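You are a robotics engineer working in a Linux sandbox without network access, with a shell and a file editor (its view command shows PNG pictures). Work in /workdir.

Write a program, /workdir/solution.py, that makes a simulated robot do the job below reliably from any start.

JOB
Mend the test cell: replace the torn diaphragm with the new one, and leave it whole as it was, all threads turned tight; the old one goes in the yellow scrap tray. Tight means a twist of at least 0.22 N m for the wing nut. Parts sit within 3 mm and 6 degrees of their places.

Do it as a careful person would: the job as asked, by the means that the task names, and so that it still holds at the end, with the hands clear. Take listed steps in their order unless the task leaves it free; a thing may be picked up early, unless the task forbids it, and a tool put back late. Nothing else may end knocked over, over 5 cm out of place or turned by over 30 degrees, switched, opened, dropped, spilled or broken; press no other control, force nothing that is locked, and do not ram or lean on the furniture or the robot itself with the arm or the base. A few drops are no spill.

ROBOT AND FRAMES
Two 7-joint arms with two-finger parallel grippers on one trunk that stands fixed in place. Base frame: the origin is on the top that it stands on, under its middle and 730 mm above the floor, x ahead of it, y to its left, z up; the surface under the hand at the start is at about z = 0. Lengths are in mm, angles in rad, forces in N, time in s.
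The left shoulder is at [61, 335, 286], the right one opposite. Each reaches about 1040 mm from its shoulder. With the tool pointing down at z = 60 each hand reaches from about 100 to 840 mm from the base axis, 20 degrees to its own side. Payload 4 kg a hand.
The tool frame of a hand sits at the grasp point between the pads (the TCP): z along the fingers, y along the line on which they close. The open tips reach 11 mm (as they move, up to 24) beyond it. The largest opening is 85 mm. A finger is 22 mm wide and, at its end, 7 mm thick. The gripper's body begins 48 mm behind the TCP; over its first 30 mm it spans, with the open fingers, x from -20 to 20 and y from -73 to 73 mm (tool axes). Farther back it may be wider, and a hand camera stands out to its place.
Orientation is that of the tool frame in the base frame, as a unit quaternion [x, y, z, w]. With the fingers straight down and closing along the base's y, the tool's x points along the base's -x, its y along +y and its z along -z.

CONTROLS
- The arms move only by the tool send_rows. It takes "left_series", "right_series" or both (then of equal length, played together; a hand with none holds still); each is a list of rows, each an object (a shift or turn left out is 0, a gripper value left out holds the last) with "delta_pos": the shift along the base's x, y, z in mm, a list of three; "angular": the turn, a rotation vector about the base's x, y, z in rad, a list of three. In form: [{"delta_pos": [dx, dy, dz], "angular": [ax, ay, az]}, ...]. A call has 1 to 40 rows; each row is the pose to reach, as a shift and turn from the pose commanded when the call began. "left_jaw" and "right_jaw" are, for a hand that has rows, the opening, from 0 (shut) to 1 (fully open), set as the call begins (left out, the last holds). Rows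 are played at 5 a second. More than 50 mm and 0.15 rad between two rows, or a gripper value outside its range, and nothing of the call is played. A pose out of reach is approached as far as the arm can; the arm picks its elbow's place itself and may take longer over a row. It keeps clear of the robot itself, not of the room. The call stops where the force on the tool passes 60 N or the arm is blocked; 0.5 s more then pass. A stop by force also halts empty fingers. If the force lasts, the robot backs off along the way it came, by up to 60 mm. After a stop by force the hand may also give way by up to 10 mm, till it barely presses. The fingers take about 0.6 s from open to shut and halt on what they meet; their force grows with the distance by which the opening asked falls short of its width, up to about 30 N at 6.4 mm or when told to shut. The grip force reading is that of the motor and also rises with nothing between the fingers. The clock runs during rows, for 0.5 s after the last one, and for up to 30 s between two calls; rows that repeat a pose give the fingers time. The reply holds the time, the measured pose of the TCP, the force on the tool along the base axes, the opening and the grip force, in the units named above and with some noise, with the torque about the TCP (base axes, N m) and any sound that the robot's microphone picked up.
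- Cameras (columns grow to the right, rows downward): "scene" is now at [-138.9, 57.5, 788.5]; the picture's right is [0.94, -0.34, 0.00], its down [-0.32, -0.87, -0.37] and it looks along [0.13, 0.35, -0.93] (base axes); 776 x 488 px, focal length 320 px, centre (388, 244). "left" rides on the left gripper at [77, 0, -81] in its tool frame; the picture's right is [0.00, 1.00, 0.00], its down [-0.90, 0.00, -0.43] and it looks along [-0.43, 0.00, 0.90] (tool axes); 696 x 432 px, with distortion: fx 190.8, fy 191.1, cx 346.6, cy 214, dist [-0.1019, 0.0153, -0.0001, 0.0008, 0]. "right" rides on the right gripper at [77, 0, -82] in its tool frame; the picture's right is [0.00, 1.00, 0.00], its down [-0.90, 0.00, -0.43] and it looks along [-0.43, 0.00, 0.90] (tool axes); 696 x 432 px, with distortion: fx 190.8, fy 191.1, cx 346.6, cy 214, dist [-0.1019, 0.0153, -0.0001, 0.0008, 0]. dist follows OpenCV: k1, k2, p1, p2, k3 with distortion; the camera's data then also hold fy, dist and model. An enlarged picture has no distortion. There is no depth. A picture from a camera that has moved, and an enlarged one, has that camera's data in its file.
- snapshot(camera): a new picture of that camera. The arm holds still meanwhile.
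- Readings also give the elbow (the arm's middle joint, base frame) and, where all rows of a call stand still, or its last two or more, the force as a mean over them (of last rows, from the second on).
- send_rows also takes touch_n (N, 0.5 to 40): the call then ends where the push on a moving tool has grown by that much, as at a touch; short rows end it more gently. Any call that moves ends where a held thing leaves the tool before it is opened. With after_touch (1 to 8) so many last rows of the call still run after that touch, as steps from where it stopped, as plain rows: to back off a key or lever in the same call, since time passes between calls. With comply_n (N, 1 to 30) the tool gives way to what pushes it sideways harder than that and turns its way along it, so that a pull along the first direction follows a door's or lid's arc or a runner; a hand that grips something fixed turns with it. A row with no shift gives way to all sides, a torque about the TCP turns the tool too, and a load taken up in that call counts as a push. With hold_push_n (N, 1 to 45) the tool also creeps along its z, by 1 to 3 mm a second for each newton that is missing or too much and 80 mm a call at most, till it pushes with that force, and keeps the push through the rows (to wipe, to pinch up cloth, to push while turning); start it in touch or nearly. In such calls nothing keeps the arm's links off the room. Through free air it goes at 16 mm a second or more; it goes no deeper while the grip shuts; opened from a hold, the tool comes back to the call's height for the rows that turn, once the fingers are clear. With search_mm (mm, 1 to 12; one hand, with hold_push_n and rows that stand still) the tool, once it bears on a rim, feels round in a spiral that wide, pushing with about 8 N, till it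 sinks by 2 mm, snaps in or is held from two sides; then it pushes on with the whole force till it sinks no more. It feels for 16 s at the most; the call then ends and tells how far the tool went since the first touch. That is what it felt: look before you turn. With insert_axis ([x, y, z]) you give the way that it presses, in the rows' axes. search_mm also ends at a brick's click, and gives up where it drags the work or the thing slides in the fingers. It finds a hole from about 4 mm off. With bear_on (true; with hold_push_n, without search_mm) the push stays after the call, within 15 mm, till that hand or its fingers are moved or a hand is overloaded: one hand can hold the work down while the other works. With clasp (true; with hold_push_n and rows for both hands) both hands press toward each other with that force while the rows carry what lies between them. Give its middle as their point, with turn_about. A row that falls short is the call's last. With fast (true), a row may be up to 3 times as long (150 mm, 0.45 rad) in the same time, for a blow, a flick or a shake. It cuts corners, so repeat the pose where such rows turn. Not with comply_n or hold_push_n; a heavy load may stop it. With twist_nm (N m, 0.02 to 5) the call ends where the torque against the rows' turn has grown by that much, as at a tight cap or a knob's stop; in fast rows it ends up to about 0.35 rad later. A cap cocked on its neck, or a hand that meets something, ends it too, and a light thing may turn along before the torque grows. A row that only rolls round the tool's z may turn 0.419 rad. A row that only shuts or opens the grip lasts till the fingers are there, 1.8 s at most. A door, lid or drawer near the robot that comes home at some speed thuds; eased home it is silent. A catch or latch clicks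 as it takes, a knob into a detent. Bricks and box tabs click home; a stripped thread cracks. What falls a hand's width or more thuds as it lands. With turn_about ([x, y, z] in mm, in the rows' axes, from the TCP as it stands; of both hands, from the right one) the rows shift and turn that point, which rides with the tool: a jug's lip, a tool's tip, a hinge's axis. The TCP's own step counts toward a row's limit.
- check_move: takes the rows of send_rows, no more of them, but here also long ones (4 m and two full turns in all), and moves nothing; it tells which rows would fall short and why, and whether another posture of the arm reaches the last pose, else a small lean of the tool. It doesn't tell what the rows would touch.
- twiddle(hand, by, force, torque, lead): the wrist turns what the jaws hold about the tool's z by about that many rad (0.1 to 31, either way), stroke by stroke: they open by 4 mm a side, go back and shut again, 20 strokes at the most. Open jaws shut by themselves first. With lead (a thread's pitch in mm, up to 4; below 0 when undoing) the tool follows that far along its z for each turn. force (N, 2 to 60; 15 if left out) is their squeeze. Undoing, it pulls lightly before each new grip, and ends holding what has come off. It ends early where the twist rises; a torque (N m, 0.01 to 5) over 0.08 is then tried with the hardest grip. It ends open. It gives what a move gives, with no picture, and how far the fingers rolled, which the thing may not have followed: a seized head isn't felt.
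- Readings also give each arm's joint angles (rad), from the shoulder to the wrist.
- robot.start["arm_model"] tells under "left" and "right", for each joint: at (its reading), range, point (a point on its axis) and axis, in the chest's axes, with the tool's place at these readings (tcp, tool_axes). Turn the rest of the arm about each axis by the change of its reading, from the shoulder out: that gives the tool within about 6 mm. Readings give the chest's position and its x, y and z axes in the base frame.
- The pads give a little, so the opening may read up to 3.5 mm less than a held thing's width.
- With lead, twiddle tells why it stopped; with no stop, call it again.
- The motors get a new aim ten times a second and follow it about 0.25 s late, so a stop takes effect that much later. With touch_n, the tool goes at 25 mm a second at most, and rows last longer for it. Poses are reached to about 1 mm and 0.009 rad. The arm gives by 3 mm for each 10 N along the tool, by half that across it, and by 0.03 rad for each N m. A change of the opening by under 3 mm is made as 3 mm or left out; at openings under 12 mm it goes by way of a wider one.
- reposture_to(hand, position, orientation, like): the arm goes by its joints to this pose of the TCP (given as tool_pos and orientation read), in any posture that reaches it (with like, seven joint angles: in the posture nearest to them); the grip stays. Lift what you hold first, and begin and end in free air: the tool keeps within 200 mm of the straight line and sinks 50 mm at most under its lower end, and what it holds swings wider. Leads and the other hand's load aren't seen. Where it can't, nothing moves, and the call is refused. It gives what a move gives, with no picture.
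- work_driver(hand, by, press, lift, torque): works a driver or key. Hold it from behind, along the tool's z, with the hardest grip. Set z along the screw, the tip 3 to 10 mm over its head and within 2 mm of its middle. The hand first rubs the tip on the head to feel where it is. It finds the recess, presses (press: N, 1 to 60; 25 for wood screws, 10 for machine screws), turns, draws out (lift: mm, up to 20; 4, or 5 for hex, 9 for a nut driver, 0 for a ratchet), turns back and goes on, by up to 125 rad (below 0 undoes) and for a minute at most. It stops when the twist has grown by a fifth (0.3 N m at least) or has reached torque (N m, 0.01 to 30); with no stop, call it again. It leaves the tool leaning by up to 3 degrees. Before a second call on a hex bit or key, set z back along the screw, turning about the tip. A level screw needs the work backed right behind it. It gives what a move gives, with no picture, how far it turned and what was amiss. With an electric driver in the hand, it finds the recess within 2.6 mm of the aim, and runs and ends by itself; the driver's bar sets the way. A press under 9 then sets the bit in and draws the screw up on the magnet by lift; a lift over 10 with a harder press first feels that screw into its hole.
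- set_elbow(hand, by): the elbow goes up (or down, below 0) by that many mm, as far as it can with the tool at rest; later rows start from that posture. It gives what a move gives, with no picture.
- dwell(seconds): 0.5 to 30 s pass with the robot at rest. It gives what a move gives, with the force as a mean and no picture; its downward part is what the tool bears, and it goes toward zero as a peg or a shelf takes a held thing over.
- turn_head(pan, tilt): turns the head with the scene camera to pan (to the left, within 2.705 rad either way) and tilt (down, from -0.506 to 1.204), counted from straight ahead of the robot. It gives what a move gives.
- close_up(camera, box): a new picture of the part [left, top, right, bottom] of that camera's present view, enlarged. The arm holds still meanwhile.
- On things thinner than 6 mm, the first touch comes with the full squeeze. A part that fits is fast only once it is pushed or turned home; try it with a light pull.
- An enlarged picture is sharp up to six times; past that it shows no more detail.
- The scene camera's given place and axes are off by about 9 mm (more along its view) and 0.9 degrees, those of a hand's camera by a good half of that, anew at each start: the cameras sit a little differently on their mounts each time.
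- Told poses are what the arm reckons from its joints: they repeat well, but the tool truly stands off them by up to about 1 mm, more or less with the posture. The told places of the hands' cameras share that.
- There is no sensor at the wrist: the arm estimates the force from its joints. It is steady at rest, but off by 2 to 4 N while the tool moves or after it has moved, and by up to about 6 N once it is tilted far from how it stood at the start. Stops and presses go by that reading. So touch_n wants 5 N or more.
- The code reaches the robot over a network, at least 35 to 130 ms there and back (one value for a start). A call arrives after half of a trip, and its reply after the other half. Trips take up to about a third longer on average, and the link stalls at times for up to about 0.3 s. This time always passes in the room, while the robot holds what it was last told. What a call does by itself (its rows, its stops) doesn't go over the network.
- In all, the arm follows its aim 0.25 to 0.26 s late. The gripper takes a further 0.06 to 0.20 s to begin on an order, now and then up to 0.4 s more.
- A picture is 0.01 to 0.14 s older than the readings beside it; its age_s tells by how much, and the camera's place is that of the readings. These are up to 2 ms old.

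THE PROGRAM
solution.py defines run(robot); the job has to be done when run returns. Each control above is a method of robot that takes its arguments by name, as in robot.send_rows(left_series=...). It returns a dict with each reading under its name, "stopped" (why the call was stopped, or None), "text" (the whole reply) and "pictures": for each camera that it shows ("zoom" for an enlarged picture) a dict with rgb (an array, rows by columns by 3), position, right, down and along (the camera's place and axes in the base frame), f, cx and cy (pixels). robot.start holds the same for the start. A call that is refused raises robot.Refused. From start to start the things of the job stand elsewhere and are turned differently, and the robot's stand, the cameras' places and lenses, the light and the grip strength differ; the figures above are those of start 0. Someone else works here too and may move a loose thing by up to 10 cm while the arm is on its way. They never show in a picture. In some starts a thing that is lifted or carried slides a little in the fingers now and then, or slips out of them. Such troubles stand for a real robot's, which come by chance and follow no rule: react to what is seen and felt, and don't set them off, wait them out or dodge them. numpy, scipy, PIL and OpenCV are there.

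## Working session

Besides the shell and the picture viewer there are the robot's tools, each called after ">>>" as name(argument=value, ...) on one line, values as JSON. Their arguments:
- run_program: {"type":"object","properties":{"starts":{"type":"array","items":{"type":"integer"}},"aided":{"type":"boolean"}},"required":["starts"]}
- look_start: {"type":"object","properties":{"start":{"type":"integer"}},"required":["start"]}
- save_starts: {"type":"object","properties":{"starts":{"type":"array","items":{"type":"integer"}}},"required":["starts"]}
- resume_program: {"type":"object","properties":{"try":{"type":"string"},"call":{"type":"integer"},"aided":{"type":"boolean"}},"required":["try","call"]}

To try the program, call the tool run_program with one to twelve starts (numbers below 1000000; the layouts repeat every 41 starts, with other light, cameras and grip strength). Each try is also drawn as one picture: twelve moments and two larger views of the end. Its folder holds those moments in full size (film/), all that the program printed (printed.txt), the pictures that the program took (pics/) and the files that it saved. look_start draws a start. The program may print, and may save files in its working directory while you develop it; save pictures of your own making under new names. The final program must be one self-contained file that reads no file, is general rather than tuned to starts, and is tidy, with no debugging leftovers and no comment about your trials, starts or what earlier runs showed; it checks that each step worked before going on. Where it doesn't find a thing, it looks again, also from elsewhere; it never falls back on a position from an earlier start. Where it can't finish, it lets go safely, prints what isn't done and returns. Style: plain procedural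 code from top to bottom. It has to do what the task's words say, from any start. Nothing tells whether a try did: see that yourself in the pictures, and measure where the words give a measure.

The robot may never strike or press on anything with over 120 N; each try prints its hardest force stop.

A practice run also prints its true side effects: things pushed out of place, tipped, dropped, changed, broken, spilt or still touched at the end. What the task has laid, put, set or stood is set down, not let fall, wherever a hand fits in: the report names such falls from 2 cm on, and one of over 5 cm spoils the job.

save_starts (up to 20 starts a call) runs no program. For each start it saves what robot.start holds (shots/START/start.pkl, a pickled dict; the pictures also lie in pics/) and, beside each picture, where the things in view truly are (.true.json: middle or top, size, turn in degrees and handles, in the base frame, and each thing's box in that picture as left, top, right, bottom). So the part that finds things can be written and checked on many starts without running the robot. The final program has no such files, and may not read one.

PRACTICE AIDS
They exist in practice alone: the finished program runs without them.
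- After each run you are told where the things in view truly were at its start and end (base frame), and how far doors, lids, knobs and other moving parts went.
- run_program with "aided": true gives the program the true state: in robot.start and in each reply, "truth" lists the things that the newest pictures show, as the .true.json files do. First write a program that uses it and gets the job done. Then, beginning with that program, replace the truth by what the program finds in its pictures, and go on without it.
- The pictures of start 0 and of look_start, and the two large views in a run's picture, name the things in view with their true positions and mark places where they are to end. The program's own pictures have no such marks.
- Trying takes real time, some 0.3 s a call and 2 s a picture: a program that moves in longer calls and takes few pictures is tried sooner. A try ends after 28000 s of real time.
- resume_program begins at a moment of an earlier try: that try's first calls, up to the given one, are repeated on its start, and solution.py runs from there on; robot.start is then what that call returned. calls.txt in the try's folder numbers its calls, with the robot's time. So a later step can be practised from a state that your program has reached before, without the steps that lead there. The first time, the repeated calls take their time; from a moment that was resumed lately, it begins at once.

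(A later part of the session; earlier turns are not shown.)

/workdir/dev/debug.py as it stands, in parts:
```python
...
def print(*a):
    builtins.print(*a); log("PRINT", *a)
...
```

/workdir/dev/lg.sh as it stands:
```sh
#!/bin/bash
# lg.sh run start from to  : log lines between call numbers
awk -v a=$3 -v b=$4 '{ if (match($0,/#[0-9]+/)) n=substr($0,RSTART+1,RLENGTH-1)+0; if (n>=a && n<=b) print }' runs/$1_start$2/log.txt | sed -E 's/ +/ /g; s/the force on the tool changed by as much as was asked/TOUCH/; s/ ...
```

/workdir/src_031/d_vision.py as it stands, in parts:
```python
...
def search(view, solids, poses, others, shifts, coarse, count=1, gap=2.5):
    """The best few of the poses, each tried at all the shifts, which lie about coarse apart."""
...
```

```bash
cd /workdir; dev/lg.sh 031 76 640 716 210
```

```text
 #640 send2 t1132 [142.5 214. 98.7] az-112.8 F [0.5, 0.8, -0.5] Tz 0.33 o 48.3 e551 j3 0.80 j7 -2.91 
 #641 send20 t1137 [142.6 214.2 98.7] az66.9 F [1.4, 0.6, -1.9] Tz 0.26 o 48.3 e587 j3 -0.13 j7 -0.33 
 #642 send2 t1139 [142.8 214.1 98.5] az66.9 F [2.8, 0.2, -1.9] Tz 0.26 o 8.1 e587 j3 -0.13 j7 -0.33 
 #643 send20 t1143 [142.6 213.2 97.9] az-112.8 F [1.3, -3.4, 0.0] Tz 0.27 o 8.1 e552 j3 0.79 j7 -2.91 {'twist_nm': 0.45} 
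 #644 send2 t1145 [142.3 213.4 97.9] az-113.1 F [2.2, 1.2, -0.2] Tz 0.37 o 48.3 e553 j3 0.79 j7 -2.91 
 #645 send20 t1150 [142.5 214.6 97.9] az67.7 F [0.8, 1.4, -1.2] Tz -0.01 o 48.3 e586 j3 -0.18 j7 -0.35 
 #646 send2 t1152 [143.2 214.4 97.8] az67.6 F [2.9, -0.1, -1.7] Tz -0.02 o 8.1 e586 j3 -0.18 j7 -0.35 
 #647 send20 t1156 [143.4 213.3 97.7] az-27.0 F [2.5, 0.7, -1.0] Tz -0.11 o 8.1 e580 j3 0.42 j7 -1.62 {'twist_nm': 0.45} STOP 11 : the torque grew by the amount asked
 > feels_tight ['first wing nut'] #647
 #648 send2 t1157 [143.3 213.2 97.7] az-32.3 F [2.5, 0.5, -2.4] Tz 0.1 o 8.1 e579 j3 0.45 j7 -1.71 
 #649 send2 t1158 [143.3 213.1 97.7] az-38.0 F [0.4, 1.2, -1.9] Tz 0.01 o 8.1 e578 j3 0.47 j7 -1.79 
 #650 send2 t1159 [143.2 213. 97.7] az-43.5 F [1.0, 0.8, 0.1] Tz 0.18 o 8.1 e577 j3 0.49 j7 -1.87 
 #651 send2 t1160 [143.2 213. 97.7] az-49.2 F [1.4, 0.7, 1.0] Tz 0.19 o 8.1 e575 j3 0.52 j7 -1.96 
 #652 send2 t1161 [143.1 212.9 97.6] az-55.1 F [0.2, 0.7, -0.7] Tz 0.03 o 8.1 e574 j3 0.54 j7 -2.04 
 #653 send2 t1162 [143.1 212.9 97.7] az-61.0 F [1.5, 2.0, -0.8] Tz 0.16 o 8.1 e572 j3 0.56 j7 -2.13 
 #654 send2 t1163 [143. 213. 97.7] az-66.6 F [-0.3, -1.0, 1.0] Tz 0.05 o 8.1 e570 j3 0.59 j7 -2.21 
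 #655 send2 t1164 [143. 213. 97.7] az-72.2 F [-0.8, -0.6, -1.7] Tz 0.2 o 8.1 e568 j3 0.61 j7 -2.30 
 < feels_tight ['first wing nut'] #655 False cpu 0.1
 #656 send5 t1166 [142.9 212.9 97.7] az-78.1 F [-1.8, 1.7, 0.2] Tz 0.06 o 8.1 e566 j3 0.63 j7 -2.40 {'twist_nm': 0.45} STOP 3 : the torque grew by the amount asked
 > feels_tight ['first wing nut'] #656
 #657 send2 t1166 [142.8 213. 97.7] az-83.4 F [-0.6, 0.4, 0.4] Tz 0.06 o 8.1 e563 j3 0.66 j7 -2.48 
 #658 send2 t1168 [142.7 213. 97.7] az-89.1 F [0.0, -0.4, 1.9] Tz 0.06 o 8.1 e561 j3 0.68 j7 -2.56 
 #659 send2 t1169 [142.7 213. 97.7] az-94.9 F [3.6, -2.2, -1.6] Tz 0.16 o 8.1 e559 j3 0.70 j7 -2.65 
 #660 send2 t1170 [142.7 213. 97.7] az-100.7 F [2.6, 1.0, -1.7] Tz 0.31 o 8.1 e557 j3 0.72 j7 -2.74 
 #661 send2 t1171 [142.7 212.8 97.8] az-106.1 F [3.5, 0.7, 0.0] Tz 0.4 o 8.1 e557 j3 0.74 j7 -2.81 
 #662 send2 t1172 [142.7 213.2 97.8] az-111.6 F [1.9, -2.7, 3.6] Tz 0.37 o 8.1 e552 j3 0.76 j7 -2.91 
 #663 send2 t1173 [142.7 213. 97.9] az-117.5 F [2.5, 2.4, -1.2] Tz 0.47 o 8.4 e551 j3 0.79 j7 -2.99 
 #664 send2 t1174 [142.6 213.1 97.9] az-121.6 F [0.3, 3.4, 0.4] Tz 0.62 o 8.1 e548 j3 0.80 j7 -3.06 
 < feels_tight ['first wing nut'] #664 False cpu 0.1
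 #665 send2 t1176 [142.5 213.2 97.8] az-121.4 F [0.2, 1.0, -0.2] Tz 0.2 o 47.7 e548 j3 0.80 j7 -3.06 
 #666 send20 t1181 [142.8 212.9 97.6] az57.8 F [2.5, 3.2, 0.1] Tz 0.27 o 47.7 e588 j3 -0.15 j7 -0.51 
 #667 send2 t1182 [141.4 207.8 97.8] az58.7 F [0.8, -10.5, 1.8] Tz 0.54 o 16.8 e588 j3 -0.16 j7 -0.50 
 #668 send2 t1184 [141.1 207.9 97.6] az58.7 F [1.4, 0.2, -1.3] Tz 0.15 o 48.0 e588 j3 -0.16 j7 -0.50 
 #669 send9 t1186 [143. 213. 98.2] az-23.7 F [2.4, 1.3, -1.2] Tz 0.24 o 48.0 e586 j3 0.25 j7 -1.68 
 #670 send1 t1187 [142.5 212.6 141.6] az-23.4 F [1.7, 1.6, -0.3] Tz 0.13 o 48.0 e603 j3 0.26 j7 -1.69 
 > reach_nut ['first wing nut'] #670
 #671 send1 t1188 [143.5 214.3 142. ] az-22.7 F [0.7, 1.2, -2.6] Tz 0.07 o 48.0 e600 j3 0.25 j7 -1.67 
 < locate ['first wing nut'] #672 0.642 q [0.64, 0.45, 0.28] at [142.86 214.04 60.15] err [-0.14 0.04 -0.85] yaw -82.1 true 98.0 tilt 0/0.0 cpu 0.8
 #673 send1 t1190 [142.8 214.5 128.4] az-22.7 F [0.6, 1.6, 0.3] Tz 0.03 o 48.0 e598 j3 0.25 j7 -1.67 
 #674 send3 t1191 [142.6 214.6 117.6] az-22.6 F [1.0, 0.0, -1.8] Tz 0.23 o 48.0 e592 j3 0.25 j7 -1.67 {'touch_n': 12} 
 #675 send4 t1192 [142.5 214. 97.9] az-22.6 F [0.9, -0.4, -1.8] Tz 0.26 o 48.0 e586 j3 0.24 j7 -1.66 {'touch_n': 12} 
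 #676 send7 t1194 [142.4 213.9 98. ] az-82.0 F [0.8, 1.3, -0.6] Tz 0.15 o 48.0 e576 j3 0.50 j7 -2.53 
 #677 send2 t1197 [142.6 214.1 98.2] az-81.6 F [0.7, 1.9, -1.0] Tz 0.44 o 8.1 e576 j3 0.50 j7 -2.53 
 < reach_nut ['first wing nut'] #677 False cpu 0.9
 #678 send4 t1198 [142.7 214.4 98.1] az-88.1 F [0.6, 1.7, -1.1] Tz 0.21 o 8.1 e573 j3 0.53 j7 -2.63 {'twist_nm': 0.45} STOP 3 : the torque grew by the amount asked
 > feels_tight ['first wing nut'] #678
 #679 send2 t1199 [142.8 214.4 98.1] az-93.6 F [2.2, 4.1, -1.3] Tz 0.62 o 8.1 e571 j3 0.55 j7 -2.71 
 #680 send3 t1200 [143. 214.4 97.8] az-93.9 F [1.8, 2.5, -0.7] Tz 0.13 o 48.3 e572 j3 0.55 j7 -2.71 
 < feels_tight ['first wing nut'] #680 True cpu 0.0
 #681 send2 t1202 [143. 214.4 97.9] az-93.9 F [1.7, 2.5, -0.8] Tz 0.14 o 48.3 e572 j3 0.55 j7 -2.71 
 #682 send8 t1204 [142.9 214.7 98.2] az-22.8 F [0.5, 1.0, -2.8] Tz 0.18 o 48.3 e586 j3 0.23 j7 -1.67 
 #683 send1 t1205 [143.3 214. 142.2] az-23.0 F [2.2, 1.2, -2.8] Tz 0.07 o 48.3 e603 j3 0.24 j7 -1.69 
 < run_down ['first wing nut'] #683 False z 60.11 cpu 1.6
 > reach_nut ['second wing nut'] #683
 #684 send12 t1208 [238.8 310.6 142. ] az50.8 F [1.1, 0.3, 0.0] Tz 0.1 o 48.3 e507 j3 -0.06 j7 -0.43 
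 < locate ['second wing nut'] #685 0.587 q [0.59, 0.59, 0.56] at [238.67 310.19 61. ] err [-0.33 0.19 -0. ] yaw -9.7 true 170.0 tilt 0/0.0 cpu 1.0
 #686 send1 t1210 [239.2 310.5 127.8] az50.1 F [1.2, 0.5, -2.3] Tz 0.16 o 48.3 e507 j3 -0.06 j7 -0.44 
 #687 send2 t1211 [239.6 310.5 119. ] az50.1 F [1.5, 0.3, -0.5] Tz 0.14 o 48.3 e502 j3 -0.06 j7 -0.45 {'touch_n': 12} 
 #688 send5 t1214 [239.5 310.4 99.7] az50.6 F [2.3, 1.8, 0.1] Tz 0.09 o 48.3 e498 j3 -0.06 j7 -0.44 {'touch_n': 12} 
 #689 send7 t1216 [239. 309.9 99.7] az-9.6 F [1.0, 1.4, -1.3] Tz 0.09 o 48.3 e495 j3 0.30 j7 -1.34 
 #690 send2 t1218 [239. 309.9 100.2] az-9.6 F [0.8, 0.4, -0.3] Tz 0.08 o 8.1 e495 j3 0.29 j7 -1.34 
 < reach_nut ['second wing nut'] #690 False cpu 1.1
 > run_down ['second wing nut'] #690
 #691 send4 t1219 [239. 309.9 100.2] az-20.5 F [0.4, 0.7, 0.2] Tz -0.01 o 8.1 e495 j3 0.33 j7 -1.52 {'twist_nm': 0.45} STOP 3 : the torque grew by the amount asked
 > feels_tight ['second wing nut'] #691
 #692 send2 t1220 [239.1 309.8 99.9] az-26.0 F [0.5, 2.0, 0.2] Tz 0.23 o 8.1 e494 j3 0.35 j7 -1.61 
 #693 send2 t1221 [239.1 309.8 99.9] az-31.6 F [0.6, 0.6, -0.5] Tz 0.3 o 8.1 e494 j3 0.36 j7 -1.70 
 #694 send2 t1222 [239.1 309.8 99.9] az-36.4 F [1.9, -0.5, -1.9] Tz 0.61 o 8.4 e494 j3 0.38 j7 -1.77 
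 #695 send3 t1224 [239.1 309.8 99.8] az-37.6 F [-0.1, 0.3, -2.2] Tz 0.38 o 48.3 e493 j3 0.38 j7 -1.80 
 #696 send2 t1225 [239.1 309.9 99.9] az-37.6 F [-0.1, 0.4, -2.1] Tz 0.38 o 48.3 e493 j3 0.38 j7 -1.80 
 #697 send2 t1226 [239. 309.9 99.9] az-37.6 F [-0.8, 0.5, -1.7] Tz 0.38 o 8.1 e494 j3 0.38 j7 -1.80 
 #698 send2 t1227 [239. 309.9 99.9] az-41.6 F [1.2, -0.5, -2.2] Tz 0.95 o 8.4 e493 j3 0.39 j7 -1.86 
 #699 send3 t1229 [239.6 309.8 100. ] az-43.2 F [1.4, 0.5, -1.3] Tz -0.02 o 47.7 e493 j3 0.40 j7 -1.89 
 < feels_tight ['second wing nut'] #699 True cpu 0.1
 #700 send2 t1230 [239.6 309.8 100.1] az-43.2 F [1.4, 0.6, -1.2] Tz -0.02 o 47.7 e493 j3 0.40 j7 -1.89 
 #701 send11 t1233 [238.8 310. 99.4] az50.3 F [0.5, 0.1, -1.7] Tz 0.23 o 47.7 e497 j3 -0.08 j7 -0.45 
 #702 send1 t1234 [238.7 309.7 141.7] az50.2 F [0.7, 0.5, -3.5] Tz 0.18 o 47.7 e510 j3 -0.09 j7 -0.45 
 < run_down ['second wing nut'] #702 False z 60.89 cpu 0.1
 < locate ['second wing nut'] #703 0.59 q [0.59, 0.59, 0.53] at [238.71 310.05 60.89] err [-0.29 0.05 -0.11] yaw -40.3 true 140.0 tilt 0/0.0 cpu 0.7
 > reach_nut ['first wing nut'] #703
 #704 send12 t1238 [142.7 214. 143. ] az-22.5 F [1.0, 0.5, -1.0] Tz -0.18 o 47.7 e603 j3 0.19 j7 -1.70 
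 < locate ['first wing nut'] #705 0.528 q [0.53, 0.34, 0.44] at [142.74 214.22 60.11] err [-0.26 0.22 -0.89] yaw -35.1 true 145.0 tilt 0/0.0 cpu 0.8
 #706 send1 t1240 [143.4 214.9 128.5] az-22.4 F [1.3, -0.1, -1.6] Tz 0.23 o 47.7 e598 j3 0.19 j7 -1.70 
 #707 send3 t1241 [142.4 214.1 117.6] az-23.0 F [1.5, 0.5, -0.3] Tz 0.14 o 47.7 e593 j3 0.19 j7 -1.71 {'touch_n': 12} 
 #708 send4 t1242 [143. 214.5 98.6] az-23.0 F [0.1, 0.3, -0.7] Tz 0.17 o 47.7 e587 j3 0.19 j7 -1.70 {'touch_n': 12} 
 #709 send2 t1243 [143.6 213.5 98.1] az-35.0 F [0.2, -0.5, -2.5] Tz 0.12 o 47.7 e586 j3 0.24 j7 -1.87 
 #710 send2 t1245 [142.4 213.6 98.6] az-34.8 F [0.2, -2.8, -2.3] Tz 0.31 o 8.1 e586 j3 0.24 j7 -1.87 
 < reach_nut ['first wing nut'] #710 False cpu 0.8
 > run_down ['first wing nut'] #710
 #711 send9 t1246 [142.5 213.6 98.7] az-35.2 F [-0.4, -0.3, -1.7] Tz 0.36 o 8.1 e586 j3 0.24 j7 -1.88 {'twist_nm': 0.45} STOP 2 : the torque grew by the amount asked
 > feels_tight ['first wing nut'] #711
 #712 send2 t1247 [142.3 213.6 98.7] az-39.3 F [2.0, 0.1, -1.7] Tz 1.11 o 9.6 e586 j3 0.26 j7 -1.94 
 #713 send3 t1248 [142.3 213.6 98.6] az-41.0 F [1.6, 1.6, -2.2] Tz -0.04 o 48.3 e586 j3 0.27 j7 -1.96 
 < feels_tight ['first wing nut'] #713 True cpu 0.0
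 #714 send2 t1249 [142.3 213.7 98.7] az-40.9 F [1.5, 1.6, -2.2] Tz -0.04 o 48.3 e586 j3 0.27 j7 -1.96 
 #715 send2 t1251 [141.7 213.9 98.1] az-23.0 F [1.0, 0.0, -2.6] Tz 0.06 o 48.3 e587 j3 0.18 j7 -1.70 
 #716 send1 t1252 [141.8 213.1 142.5] az-23.0 F [0.6, 0.9, -2.9] Tz 0.09 o 48.3 e604 j3 0.19 j7 -1.71 
 < run_down ['first wing nut'] #716 False z 60.09 cpu 0.0
```

```bash
cd /workdir; cat > dev/bk.py <<'PY'
import re,glob,sys
for f in sorted(glob.glob('runs/03[014]_start*/log.txt')+glob.glob('runs/02[789]_start*/log.txt')):
    L=open(f).read().split('\n'); az=None; rel={}; out=[]; on=False; tz=[]
    for l in L:
        m=re.search(r'send\d+ .*az(-?[\d.]+) F .* Tz (-?[\d.]+) o ([\d.]+)',l)
        if m: az=float(m[1]); tz.append((float(m[2]),float(m[3])))
        m=re.search(r"< feels_tight \['(\w+) wing nut'\] #(\d+) True",l)
        if m: rel[m[1]]=az; out.append('%s T%.2f'%(m[1][0],tz[-2][0]-tz[-1][0]))
        m=re.search(r"< locate \['(\w+) wing nut'\] #(\d+) .* yaw (-?[\d.]+) true (\S+)",l)
        if m and m[1] in rel: out.append('%s back %.0f;'%(m[1][0],(float(m[3])-rel[m[1]]+90)%180-90))
        m=re.search(r"< run_down \['(\w+) wing nut'\] #(\d+) \w+ +z ([\d.]+)",l)
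        if m: out.append('z%s'%m[3])
    print(f[5:17],' '.join(out))
PY
python3 dev/bk.py
```

```text
027_start17/ z61.00 f T0.68 z60.42 s T0.48 z60.87 s back 4; f back 5; f T0.75 z60.41 f back 5;
027_start20/ z60.84 f T0.51 z60.40 s T0.51 z60.80 s back 6; f back 6; f T0.58 z60.38 f back 5;
027_start27/ z61.00 f T0.83 z60.44 s T0.70 z60.88 s back 7; f back 4; f T0.83 z60.42 f back 6;
027_start28/ z61.00 f T0.63 z60.45 s T0.73 z60.81 s back 4; f back 5; f T0.78 z60.43 f back 6;
027_start29/ z61.00 f T0.64 z60.33 s T0.63 z60.98 s back 2; f back 3; f T0.65 z60.31 f back 6;
027_start30/ 
027_start31/ z61.00 f T0.57 z60.46 s T0.78 z60.82 s back 2; f back 1; f T1.16 z60.45 f back 7;
027_start32/ z61.00 f T0.66 z60.41 s T0.64 z60.90 s back 2; f back 3; f T0.76 z60.40 f back 6;
027_start33/ z61.00 f T0.65 z60.47 s T0.74 z60.87 s back 2; f back 4; f T0.79 z60.45 f back 6;
027_start34/ z61.00 f T0.73 z60.46 s T0.60 z60.88 s back 2; f back 3; f T0.76 z60.44 f back 6;
027_start37/ z61.00 f T0.52 z60.35 s T0.42 z60.96 s back 2; f back 4; f T0.63 z60.33 f back 3;
027_start38/ z61.00 f T0.85 z60.46 s T0.61 z60.82 s back 2; f back 4; f T0.79 z60.44 f back 6;
028_start30/ z61.00 f T0.64 z60.16 s T0.86 z60.78 s back 3; f back 23; f T1.08 z60.14 f back 7;
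028_start34/ z61.00 f T0.73 z60.49 s T0.48 z60.88 s back 2; f back 2; f T0.71 z60.47 f back 6;
028_start40/ z61.00 f T0.58 z60.45 s T0.61 z60.93 s back 2; f back 2; f T0.66 z60.43 f back 4;
028_start41/ z61.00 f T0.73 z60.36 s T0.73 z60.98 s back 2; f back 5; f T0.75 z60.34 f back 6;
028_start43/ z61.00
028_start46/ z61.00 f T1.04 z60.24 s T0.95 z60.72 s back 8; f back 54; f T0.76 z60.22 f back 11;
028_start48/ z61.00 f T0.78 z60.42 s T0.72 z60.86 s back 3; f back 3; f T0.99 z60.40 f back 7;
028_start50/ z61.00 f T1.12 z60.41 s T0.64 z60.93 s back 1; f back 3; f T1.08 z60.40 f back 6;
028_start52/ z61.00 f T0.52 z59.93 s T0.65 z60.94 s back 7; f back 2; f T0.67 z59.91 f back 4;
028_start54/ 
028_start57/ z61.00 f T0.69 z60.44 s T0.70 z60.91 s back 3; f back 5; f T0.78 z60.42 f back 8;
028_start77/ z61.00 f T0.81 z60.14 s T0.78 z60.98 s back 4; f back 4; f T0.56 z60.12 f back 2;
029_start42/ z61.00 f T0.67 z60.10 s T0.65 z60.94 s back 13; f back 4; f T0.87 z60.08 f back 23;
029_start43/ z61.00 f T0.76 z60.39 s T0.65 z60.94 s back 2; f back 4; f T0.63 z60.37 f back 6;
029_start44/ z61.00 f T0.69 z60.36 s T0.62 z60.96 s back 2; f back 5; f T0.66 z60.34 f back 5;
029_start45/ z61.00 f T0.89 z60.17 s T0.88 z60.98 s back 3; f back 5; f T0.99 z60.16 f back 5;
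029_start47/ z61.00 f T0.93 z60.34 s T0.73 z60.91 s back 2; f back 3; f T1.13 z60.33 f back 6;
029_start49/ z61.00 f T0.66 z60.48 s T0.67 z60.89 s back 2; f back 4; f T0.89 z60.46 f back 5;
029_start51/ z61.00 f T0.76 z60.36 s T0.67 z60.92 s back 2; f back 2; f T0.79 z60.34 f back 2;
029_start53/ z61.00 f T0.50 z60.45 s T0.81 z60.93 s back 3; f back 4; f T0.66 z60.43 f back 6;
029_start54/ z61.00 f T0.43 z60.16 s T0.51 z60.97 s back 24; f back 15; f back 55; f back 45; f T0.36 z59.85 f back 38;
029_start55/ z61.00 f T0.79 z60.36 s T0.97 z60.80 s back 3; f back 6; f T1.07 z60.34 f back 6;
029_start56/ z61.00 f T0.57 z60.02 s T0.62 z60.77 s back 5; f back 8; f T0.90 z60.01 f back 6;
029_start58/ z61.00 f T0.66 z60.47 s T0.58 z60.84 s back 2; f back 5; f T0.85 z60.45 f back 4;
030_start59/ z61.00 f T0.56 z60.46 s T0.56 z60.88 s back 3; f back 4; f T0.85 z60.44 f back 6;
030_start60/ z61.00 f T0.68 z60.39 s T0.94 z60.95 s back 2; f back 4; f T0.61 z60.38 f back 7;
030_start61/ z61.00 f T0.91 z60.35 s T0.73 z60.90 s back 2; f back 4; f T0.77 z60.33 f back 5;
030_start62/ z61.00 f T0.68 z60.44 s T0.67 z60.94 s back 2; f back 4; f T0.79 z60.42 f back 6;
030_start63/ z61.00 f T0.58 z60.19 s T0.68 z60.87 s back 2; f back 5; f T0.89 z60.17 f back 6;
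030_start64/ z61.00 f T0.95 z60.27 s T0.64 z60.85 s back 2; f back 5; f T0.94 z60.25 f back 6;
030_start65/ z61.00 f T0.53 z60.05 s T0.71 z60.96 s back 4; f back 2; f T0.77 z60.03 f back 4;
030_start66/ z61.00 f T0.52 z60.50 s T0.86 z60.82 s back 2; f back 2; f T0.78 z60.48 f back 7;
030_start68/ 
030_start69/ z61.00 f T0.95 z60.43 s T0.77 z60.84 s back 2; f back 2; f T0.99 z60.41 f back 6;
030_start80/ z61.00 f T0.43 z60.49 s T0.71 z60.86 s back 3; f back 3; f T0.74 z60.47 f back 6;
030_start82/ z61.00 f T0.70 z60.34 s T0.67 z60.98 s back 2; f back 6; f T0.71 z60.32 f back 6;
031_start68/ z61.00 f T0.78 z60.38 s T0.69 z60.92 s back 2; f back 3; f T0.99 z60.36 f back 6;
031_start70/ z61.00 f T0.62 z60.34 s T0.75 z60.97 s back 3; f back 3; f T0.72 z60.32 f back 6;
031_start71/ z61.00 f T0.67 z60.27 s T0.56 z60.94 s back 2; f back 6; f T0.84 z60.25 f back 4;
031_start72/ z61.00 f T0.63 z60.48 s T0.57 z60.85 s back 2; f back 4; f T0.75 z60.46 f back 7;
031_start73/ z61.00 f T0.78 z60.44 s T0.76 z60.87 s back 3; f back 4; f T0.59 z60.42 f back 7;
031_start74/ z61.00 f T0.64 z60.41 s T0.54 z60.87 s back 2; f back 2; f T0.92 z60.40 f back 6;
031_start75/ z61.00 f T0.71 z60.45 s T0.62 z60.91 s back 1; f back 6; f T0.66 z60.43 f back 7;
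031_start76/ z61.00 f T0.49 z60.11 s T0.97 z60.89 s back 3; f back 59; f T1.15 z60.09 f back 6;
031_start78/ z61.00 f T0.96 z60.39 s T0.86 z60.88 s back 2; f back 3; f T0.99 z60.37 f back 6;
031_start81/ z61.00 f T0.53 z60.52 s T0.83 z60.82 s back 2; f back 3; f T0.84 z60.50 f back 7;
031_start83/ z61.00 f T0.65 z60.15 s T0.70 z60.98 s back 2; f back 2; f T0.84 z60.13 f back 2;
034_start103 z61.00 f T0.85 z60.42 s T1.06 z60.87 s back 3; f back 5; f T0.88 z60.40 f back 6;
034_start105 z61.00 f T0.76 z60.45 s T0.54 z60.97 s back 1; f back 4; f T0.87 z60.43 f back 6;
034_start106 z61.00 f T0.59 z59.97 s T0.68 z60.98 s back 2; f back 2; f T0.83 z59.95 f back 5;
034_start107 z61.00 f T0.92 z60.41 s T0.62 z60.89 s back 2; f back 4; f T1.03 z60.39 f back 6;
034_start110 z61.00 f T0.56 z60.46 s T0.77 z60.88 s back 3; f back 4; f T0.81 z60.44 f back 6;
034_start111 z61.00
034_start112 z61.00 f T0.71 z60.42 s T0.56 z60.88 s back 3; f back 5; f T0.57 z60.40 f back 6;
034_start113 z61.00 f T0.62 z60.47 s T0.77 z60.85 s back 2; f back 4; f T0.70 z60.45 f back 6;
034_start114 z61.00 f T0.47 z60.50 s T0.63 z60.86 s back 2; f back 0; f T1.09 z60.49 f back 2;
034_start115 z61.00 f T0.67 z60.48 s T0.80 z60.86 s back 2; f back 4; f T0.91 z60.46 f back 7;
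034_start95/ z61.00 f T0.73 z60.04 s T0.62 z60.92 s back 7; f back 2; f T0.53 z60.02 f back 6;
```

```bash
cd /workdir; n=$(grep -n "> feels_tight" runs/029_start54/log.txt | head -1 | sed -E 's/.*#([0-9]+).*/\1/'); dev/lg.sh 029 54 $((n-4)) 2000 190 | grep -v -E "^ *[<>] (reach_nut|feels_tight.*[0-9]$)" | sed -E 's/: the torque grew by the amount asked//; s/ cpu.*//' | head -150
```

```text
 #632 send20 t1131 [178.3 177.6 99.2] az-37.4 F [3.7, -1.3, -1.7] Tz 0.03 o 8.0 e602 j3 0.23 j7 -1.84 {'twist_nm': 0.45} 
 #633 send2 t1133 [177.5 177.9 99. ] az-37.2 F [0.7, 1.2, -2.0] Tz 0.13 o 48.3 e602 j3 0.23 j7 -1.84 
 #634 send20 t1137 [177.8 178.1 99.2] az142.6 F [1.4, 2.0, -2.0] Tz 0.08 o 48.3 e580 j3 -0.59 j7 0.75 
 #635 send2 t1139 [177.8 177.9 99.1] az142.2 F [1.8, 0.6, -1.0] Tz 0.02 o 8.0 e581 j3 -0.60 j7 0.75 
 #636 send20 t1140 [178. 177.8 99.4] az139.0 F [1.1, -0.9, 1.3] Tz 0.11 o 8.0 e582 j3 -0.58 j7 0.71 {'twist_nm': 0.45} STOP 4 
 #637 send2 t1141 [178. 177.9 99.6] az134.5 F [3.3, 0.0, -0.5] Tz 0.69 o 8.3 e583 j3 -0.56 j7 0.64 
 #638 send3 t1142 [178. 178.1 99.1] az133.8 F [1.5, 1.5, -2.5] Tz 0.26 o 48.8 e583 j3 -0.56 j7 0.63 
 #639 send2 t1144 [178. 178.1 99.2] az133.8 F [1.6, 1.5, -2.5] Tz 0.25 o 48.8 e583 j3 -0.56 j7 0.63 
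 #640 send9 t1146 [177.9 178. 99.1] az52.7 F [0.7, 0.6, -0.9] Tz 0.19 o 48.8 e603 j3 -0.12 j7 -0.50 
 #641 send1 t1147 [178.3 178.3 142.1] az52.8 F [-0.1, 1.5, -2.3] Tz 0.22 o 48.8 e618 j3 -0.13 j7 -0.50 
 < run_down ['first wing nut'] #641 False z 60.16
 #642 send4 t1148 [274.2 273.6 141. ] az46.6 F [-0.3, 1.4, -2.1] Tz 0.3 o 48.8 e534 j3 -0.09 j7 -0.45 
 < locate ['second wing nut'] #643 0.515 q [0.52, 0.51, 0.5] at [273.41 274.52 61. ] err [-0.59 0.52 -0. ] yaw 68.3 true -111.0 tilt 0/0.0
 #644 send1 t1150 [274.3 274.2 129.5] az46.7 F [0.1, 1.6, -1.5] Tz 0.3 o 48.8 e532 j3 -0.09 j7 -0.46 
 #645 send3 t1151 [274.3 274.3 119.7] az46.2 F [1.0, 2.0, 0.4] Tz 0.24 o 48.8 e529 j3 -0.09 j7 -0.46 {'touch_n': 12} 
 #646 send5 t1153 [273.5 273.9 98.6] az46.7 F [2.1, 1.9, 0.5] Tz 0.36 o 48.8 e522 j3 -0.09 j7 -0.46 {'touch_n': 12} 
 #647 send3 t1154 [273.3 273.9 98.2] az68.1 F [0.5, 1.2, -0.3] Tz 0.28 o 48.8 e520 j3 -0.17 j7 -0.12 
 #648 send2 t1156 [274.3 273.9 98.6] az68.2 F [2.1, -2.0, -0.6] Tz 0.48 o 8.0 e521 j3 -0.17 j7 -0.12 
 > run_down ['second wing nut'] #648
 #649 send13 t1157 [274.2 273.7 98.8] az59.3 F [0.6, -1.4, 0.7] Tz 0.61 o 8.3 e523 j3 -0.14 j7 -0.26 {'twist_nm': 0.45} STOP 4 
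 #650 send3 t1159 [274.2 273.8 98.8] az58.6 F [-0.4, 1.1, 0.4] Tz 0.1 o 48.3 e524 j3 -0.14 j7 -0.27 
 #651 send2 t1160 [274.2 273.8 98.8] az58.6 F [-0.5, 1.2, 0.4] Tz 0.09 o 48.3 e524 j3 -0.14 j7 -0.27 
 #652 send2 t1162 [275. 273.2 100. ] az46.4 F [0.2, 1.6, -1.4] Tz 0.2 o 48.3 e525 j3 -0.09 j7 -0.46 
 #653 send1 t1163 [274.2 274.4 140.9] az46.4 F [0.0, 1.6, -0.9] Tz 0.3 o 48.3 e538 j3 -0.09 j7 -0.46 
 < run_down ['second wing nut'] #653 False z 60.97
 < locate ['second wing nut'] #654 0.567 q [0.57, 0.56, 0.56] at [273.78 273.9 60.97] err [-0.22 -0.1 -0.03] yaw 82.3 true -97.0 tilt 0/0.0
 #655 send4 t1166 [177.9 177.3 142. ] az53.0 F [1.0, 1.3, -1.0] Tz 0.25 o 48.3 e619 j3 -0.13 j7 -0.50 
 < locate ['first wing nut'] #656 0.677 q [0.68, 0.35, 0.43] at [177.14 177.23 60.16] err [-0.86 -0.77 -0.84] yaw 149.2 true -30.0 tilt 0/0.0
 #657 send1 t1167 [178.1 177.9 127.6] az52.9 F [2.4, 0.8, -1.4] Tz 0.27 o 48.3 e614 j3 -0.13 j7 -0.49 
 #658 send2 t1169 [177.7 178.5 119.2] az52.9 F [2.9, -0.5, -0.6] Tz 0.3 o 48.3 e610 j3 -0.13 j7 -0.50 {'touch_n': 12} 
 #659 send5 t1171 [177. 177.6 97.7] az53.4 F [-0.2, 0.2, -0.5] Tz 0.3 o 48.3 e602 j3 -0.12 j7 -0.51 {'touch_n': 12} 
 #660 send10 t1173 [176.6 177.5 98. ] az-31.2 F [0.5, 1.5, -0.4] Tz 0.09 o 48.3 e601 j3 0.26 j7 -1.71 
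 #661 send2 t1175 [171.5 179.1 98.6] az-29.5 F [-5.3, 4.7, -1.0] Tz 0.96 o 16.3 e601 j3 0.25 j7 -1.70 
 #662 send2 t1177 [170.8 179.7 98.5] az-28.4 F [1.0, 1.7, -1.2] Tz 0.05 o 48.3 e602 j3 0.24 j7 -1.68 
 #663 send9 t1180 [177.3 177.5 97.6] az50.3 F [1.3, 1.1, -0.6] Tz 0.17 o 48.3 e602 j3 -0.12 j7 -0.56 
 #664 send1 t1180 [177.1 177.3 142.2] az50.3 F [0.3, 1.0, -0.9] Tz 0.25 o 48.3 e620 j3 -0.13 j7 -0.54 
 #665 send5 t1182 [177.4 178.3 142.6] az18.5 F [0.7, 0.1, -2.2] Tz 0.31 o 48.3 e620 j3 0.01 j7 -1.01 
 < locate ['first wing nut'] #666 0.525 q [0.53, 0.49, 0.43] at [177.72 178.03 60.16] err [-0.28 0.03 -0.84] yaw -171.5 true 8.0 tilt 0/0.0
 #667 send5 t1184 [178.9 177.5 142.1] az53.0 F [1.3, 0.9, -1.0] Tz 0.14 o 48.3 e618 j3 -0.15 j7 -0.50 
 #668 send1 t1185 [176.6 178.6 127.1] az52.8 F [2.1, 0.4, -1.3] Tz 0.36 o 48.3 e613 j3 -0.15 j7 -0.51 
 #669 send2 t1186 [178.3 177.8 119.3] az52.8 F [0.5, 1.1, 0.1] Tz 0.28 o 48.3 e610 j3 -0.15 j7 -0.50 {'touch_n': 12} 
 #670 send5 t1188 [177.4 177.8 97.9] az53.3 F [1.5, 1.8, -0.8] Tz 0.19 o 48.3 e602 j3 -0.14 j7 -0.52 {'touch_n': 12} 
 #671 send5 t1190 [177.3 177.9 97.8] az8.5 F [1.4, 1.4, 0.7] Tz 0.3 o 48.3 e603 j3 0.07 j7 -1.15 
 #672 send2 t1191 [177.2 177.8 98. ] az8.6 F [-0.5, -0.3, 0.1] Tz 0.26 o 8.0 e603 j3 0.06 j7 -1.15 
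 > run_down ['first wing nut'] #672
 #673 send5 t1192 [177.2 177.9 97.9] az0.1 F [-1.1, 0.0, -1.7] Tz 0.31 o 8.0 e603 j3 0.10 j7 -1.27 {'twist_nm': 0.45} STOP 3 
 #674 send2 t1193 [177.2 177.9 97.9] az-5.4 F [-0.8, -0.1, -0.8] Tz 0.28 o 8.0 e603 j3 0.13 j7 -1.35 
 #675 send2 t1194 [177.3 178. 97.8] az-11.3 F [-0.3, -0.5, 1.6] Tz -0.04 o 8.0 e603 j3 0.15 j7 -1.44 
 #676 send2 t1195 [177.4 178.1 97.8] az-17.1 F [1.1, -1.0, 0.0] Tz 0.1 o 8.0 e602 j3 0.18 j7 -1.51 
 #677 send2 t1196 [177.3 178.2 97.7] az-22.6 F [0.1, 0.5, -0.2] Tz 0.21 o 8.0 e601 j3 0.21 j7 -1.60 
 #678 send2 t1197 [177.4 178.2 97.6] az-28.5 F [1.0, -0.7, -1.0] Tz 0.16 o 8.0 e601 j3 0.23 j7 -1.68 
 #679 send2 t1198 [177.2 178.2 97.6] az-34.1 F [-0.5, 1.0, -0.5] Tz 0.42 o 8.0 e599 j3 0.26 j7 -1.77 
 #680 send2 t1199 [177.2 178.1 97.7] az-39.4 F [0.3, 0.3, 0.0] Tz 0.32 o 8.0 e600 j3 0.28 j7 -1.84 
 #681 send2 t1200 [177.3 178.2 97.8] az-45.2 F [0.7, 3.3, -1.3] Tz 0.56 o 8.3 e600 j3 0.30 j7 -1.92 
 #682 send2 t1202 [177.2 178.3 97.6] az-45.3 F [-0.5, 2.0, -1.4] Tz 0.16 o 48.3 e599 j3 0.31 j7 -1.93 
 #683 send20 t1207 [177.2 178.2 97.9] az134.5 F [-0.8, 0.9, -0.9] Tz 0.26 o 48.3 e585 j3 -0.53 j7 0.65 
 #684 send2 t1208 [171.9 180.7 98.2] az135.9 F [-5.4, 4.8, 0.7] Tz 0.74 o 15.7 e585 j3 -0.53 j7 0.66 
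 #685 send2 t1210 [172.3 182. 97.8] az137.3 F [0.0, 1.3, -2.4] Tz 0.32 o 48.8 e585 j3 -0.54 j7 0.68 
 #686 send10 t1213 [177.1 177.6 97.8] az50.2 F [1.0, 0.5, -0.9] Tz 0.31 o 48.8 e602 j3 -0.14 j7 -0.56 
 #687 send1 t1214 [177.6 177.5 141.2] az50.3 F [1.8, 1.5, -1.4] Tz 0.27 o 48.8 e617 j3 -0.15 j7 -0.55 
 #688 send1 t1215 [176.7 178.1 142.2] az52.9 F [2.9, 1.2, -1.4] Tz 0.21 o 48.8 e619 j3 -0.16 j7 -0.52 
 < locate ['first wing nut'] #689 0.643 q [0.64, 0.46, 0.42] at [177.3 177.31 59.97] err [-0.7 -0.69 -1.03] yaw -1.0 true 0.0 tilt 0/0.0
 #690 send1 t1217 [178.3 177.9 128.5] az52.9 F [1.3, 1.2, -0.6] Tz 0.33 o 48.8 e614 j3 -0.16 j7 -0.52 
 #691 send3 t1219 [177.5 177.3 118.2] az52.9 F [1.3, 1.3, 0.1] Tz 0.18 o 48.3 e609 j3 -0.16 j7 -0.52 {'touch_n': 12} 
 #692 send5 t1220 [178.1 178.5 97.7] az52.9 F [1.5, 0.8, 0.4] Tz 0.24 o 48.3 e601 j3 -0.16 j7 -0.52 {'touch_n': 12} 
 #693 send6 t1222 [178.2 178.6 98.1] az-1.0 F [0.8, 0.7, -2.1] Tz 0.1 o 48.8 e604 j3 0.09 j7 -1.29 
 #694 send2 t1223 [177.6 177.9 97.8] az-1.0 F [-0.7, -2.0, -0.4] Tz -0.05 o 8.0 e603 j3 0.09 j7 -1.29 
 #695 send4 t1224 [177.6 177.9 97.7] az-8.8 F [1.0, -0.7, -0.9] Tz 0.15 o 8.0 e603 j3 0.13 j7 -1.40 {'twist_nm': 0.45} STOP 3 
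 #696 send2 t1226 [177.8 177.9 97.6] az-14.3 F [1.6, 0.8, -1.5] Tz 0.29 o 8.0 e603 j3 0.15 j7 -1.48 
 #697 send2 t1227 [177.7 178. 97.6] az-20.1 F [2.1, -0.9, 2.8] Tz -0.12 o 8.0 e603 j3 0.18 j7 -1.56 
 #698 send2 t1228 [177.7 178. 97.5] az-25.9 F [0.1, 1.7, 0.0] Tz 0.08 o 8.0 e602 j3 0.21 j7 -1.65 
 #699 send2 t1229 [177.7 178. 97.5] az-31.3 F [1.3, 2.3, -1.3] Tz 0.13 o 8.0 e602 j3 0.23 j7 -1.73 
 #700 send2 t1230 [177.7 178.1 97.3] az-36.7 F [0.8, 4.8, -2.7] Tz 0.65 o 8.0 e601 j3 0.26 j7 -1.81 
 #701 send3 t1231 [177.7 178.2 97.4] az-37.0 F [1.8, 1.9, -1.7] Tz 0.29 o 48.3 e601 j3 0.26 j7 -1.81 
 #702 send2 t1232 [177.7 178.2 97.4] az-37.0 F [1.7, 2.0, -1.7] Tz 0.29 o 48.3 e601 j3 0.26 j7 -1.81 
 #703 send10 t1235 [177.4 177.1 97.1] az53.1 F [1.4, 0.0, 0.8] Tz 0.21 o 48.3 e601 j3 -0.17 j7 -0.52 
 #704 send1 t1236 [177.2 177.9 143.4] az52.9 F [0.8, 0.9, -2.0] Tz 0.31 o 48.3 e618 j3 -0.18 j7 -0.52 
 < run_down ['first wing nut'] #704 False z 59.85
 < locate ['first wing nut'] #705 0.643 q [0.64, 0.59, 0.64] at [177.32 177.55 59.85] err [-0.68 -0.45 -1.15] yaw 1.3 true 2.0 tilt 0/0.0
 PRINT The test cell is mended and the torn diaphragm lies in the tray.
 > clear_away [] #705
 #706 send3 t1238 [177.5 178. 143. ] az52.9 F [0.6, 0.4, -2.1] Tz 0.24 o 68.5 e618 j3 -0.18 j7 -0.52 
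 #707 send2 t1240 [177.3 177.7 219. ] az52.9 F [0.6, 2.0, 0.0] Tz 0.37 o 68.5 e638 j3 -0.19 j7 -0.50 
 < clear_away [] #707 False
```

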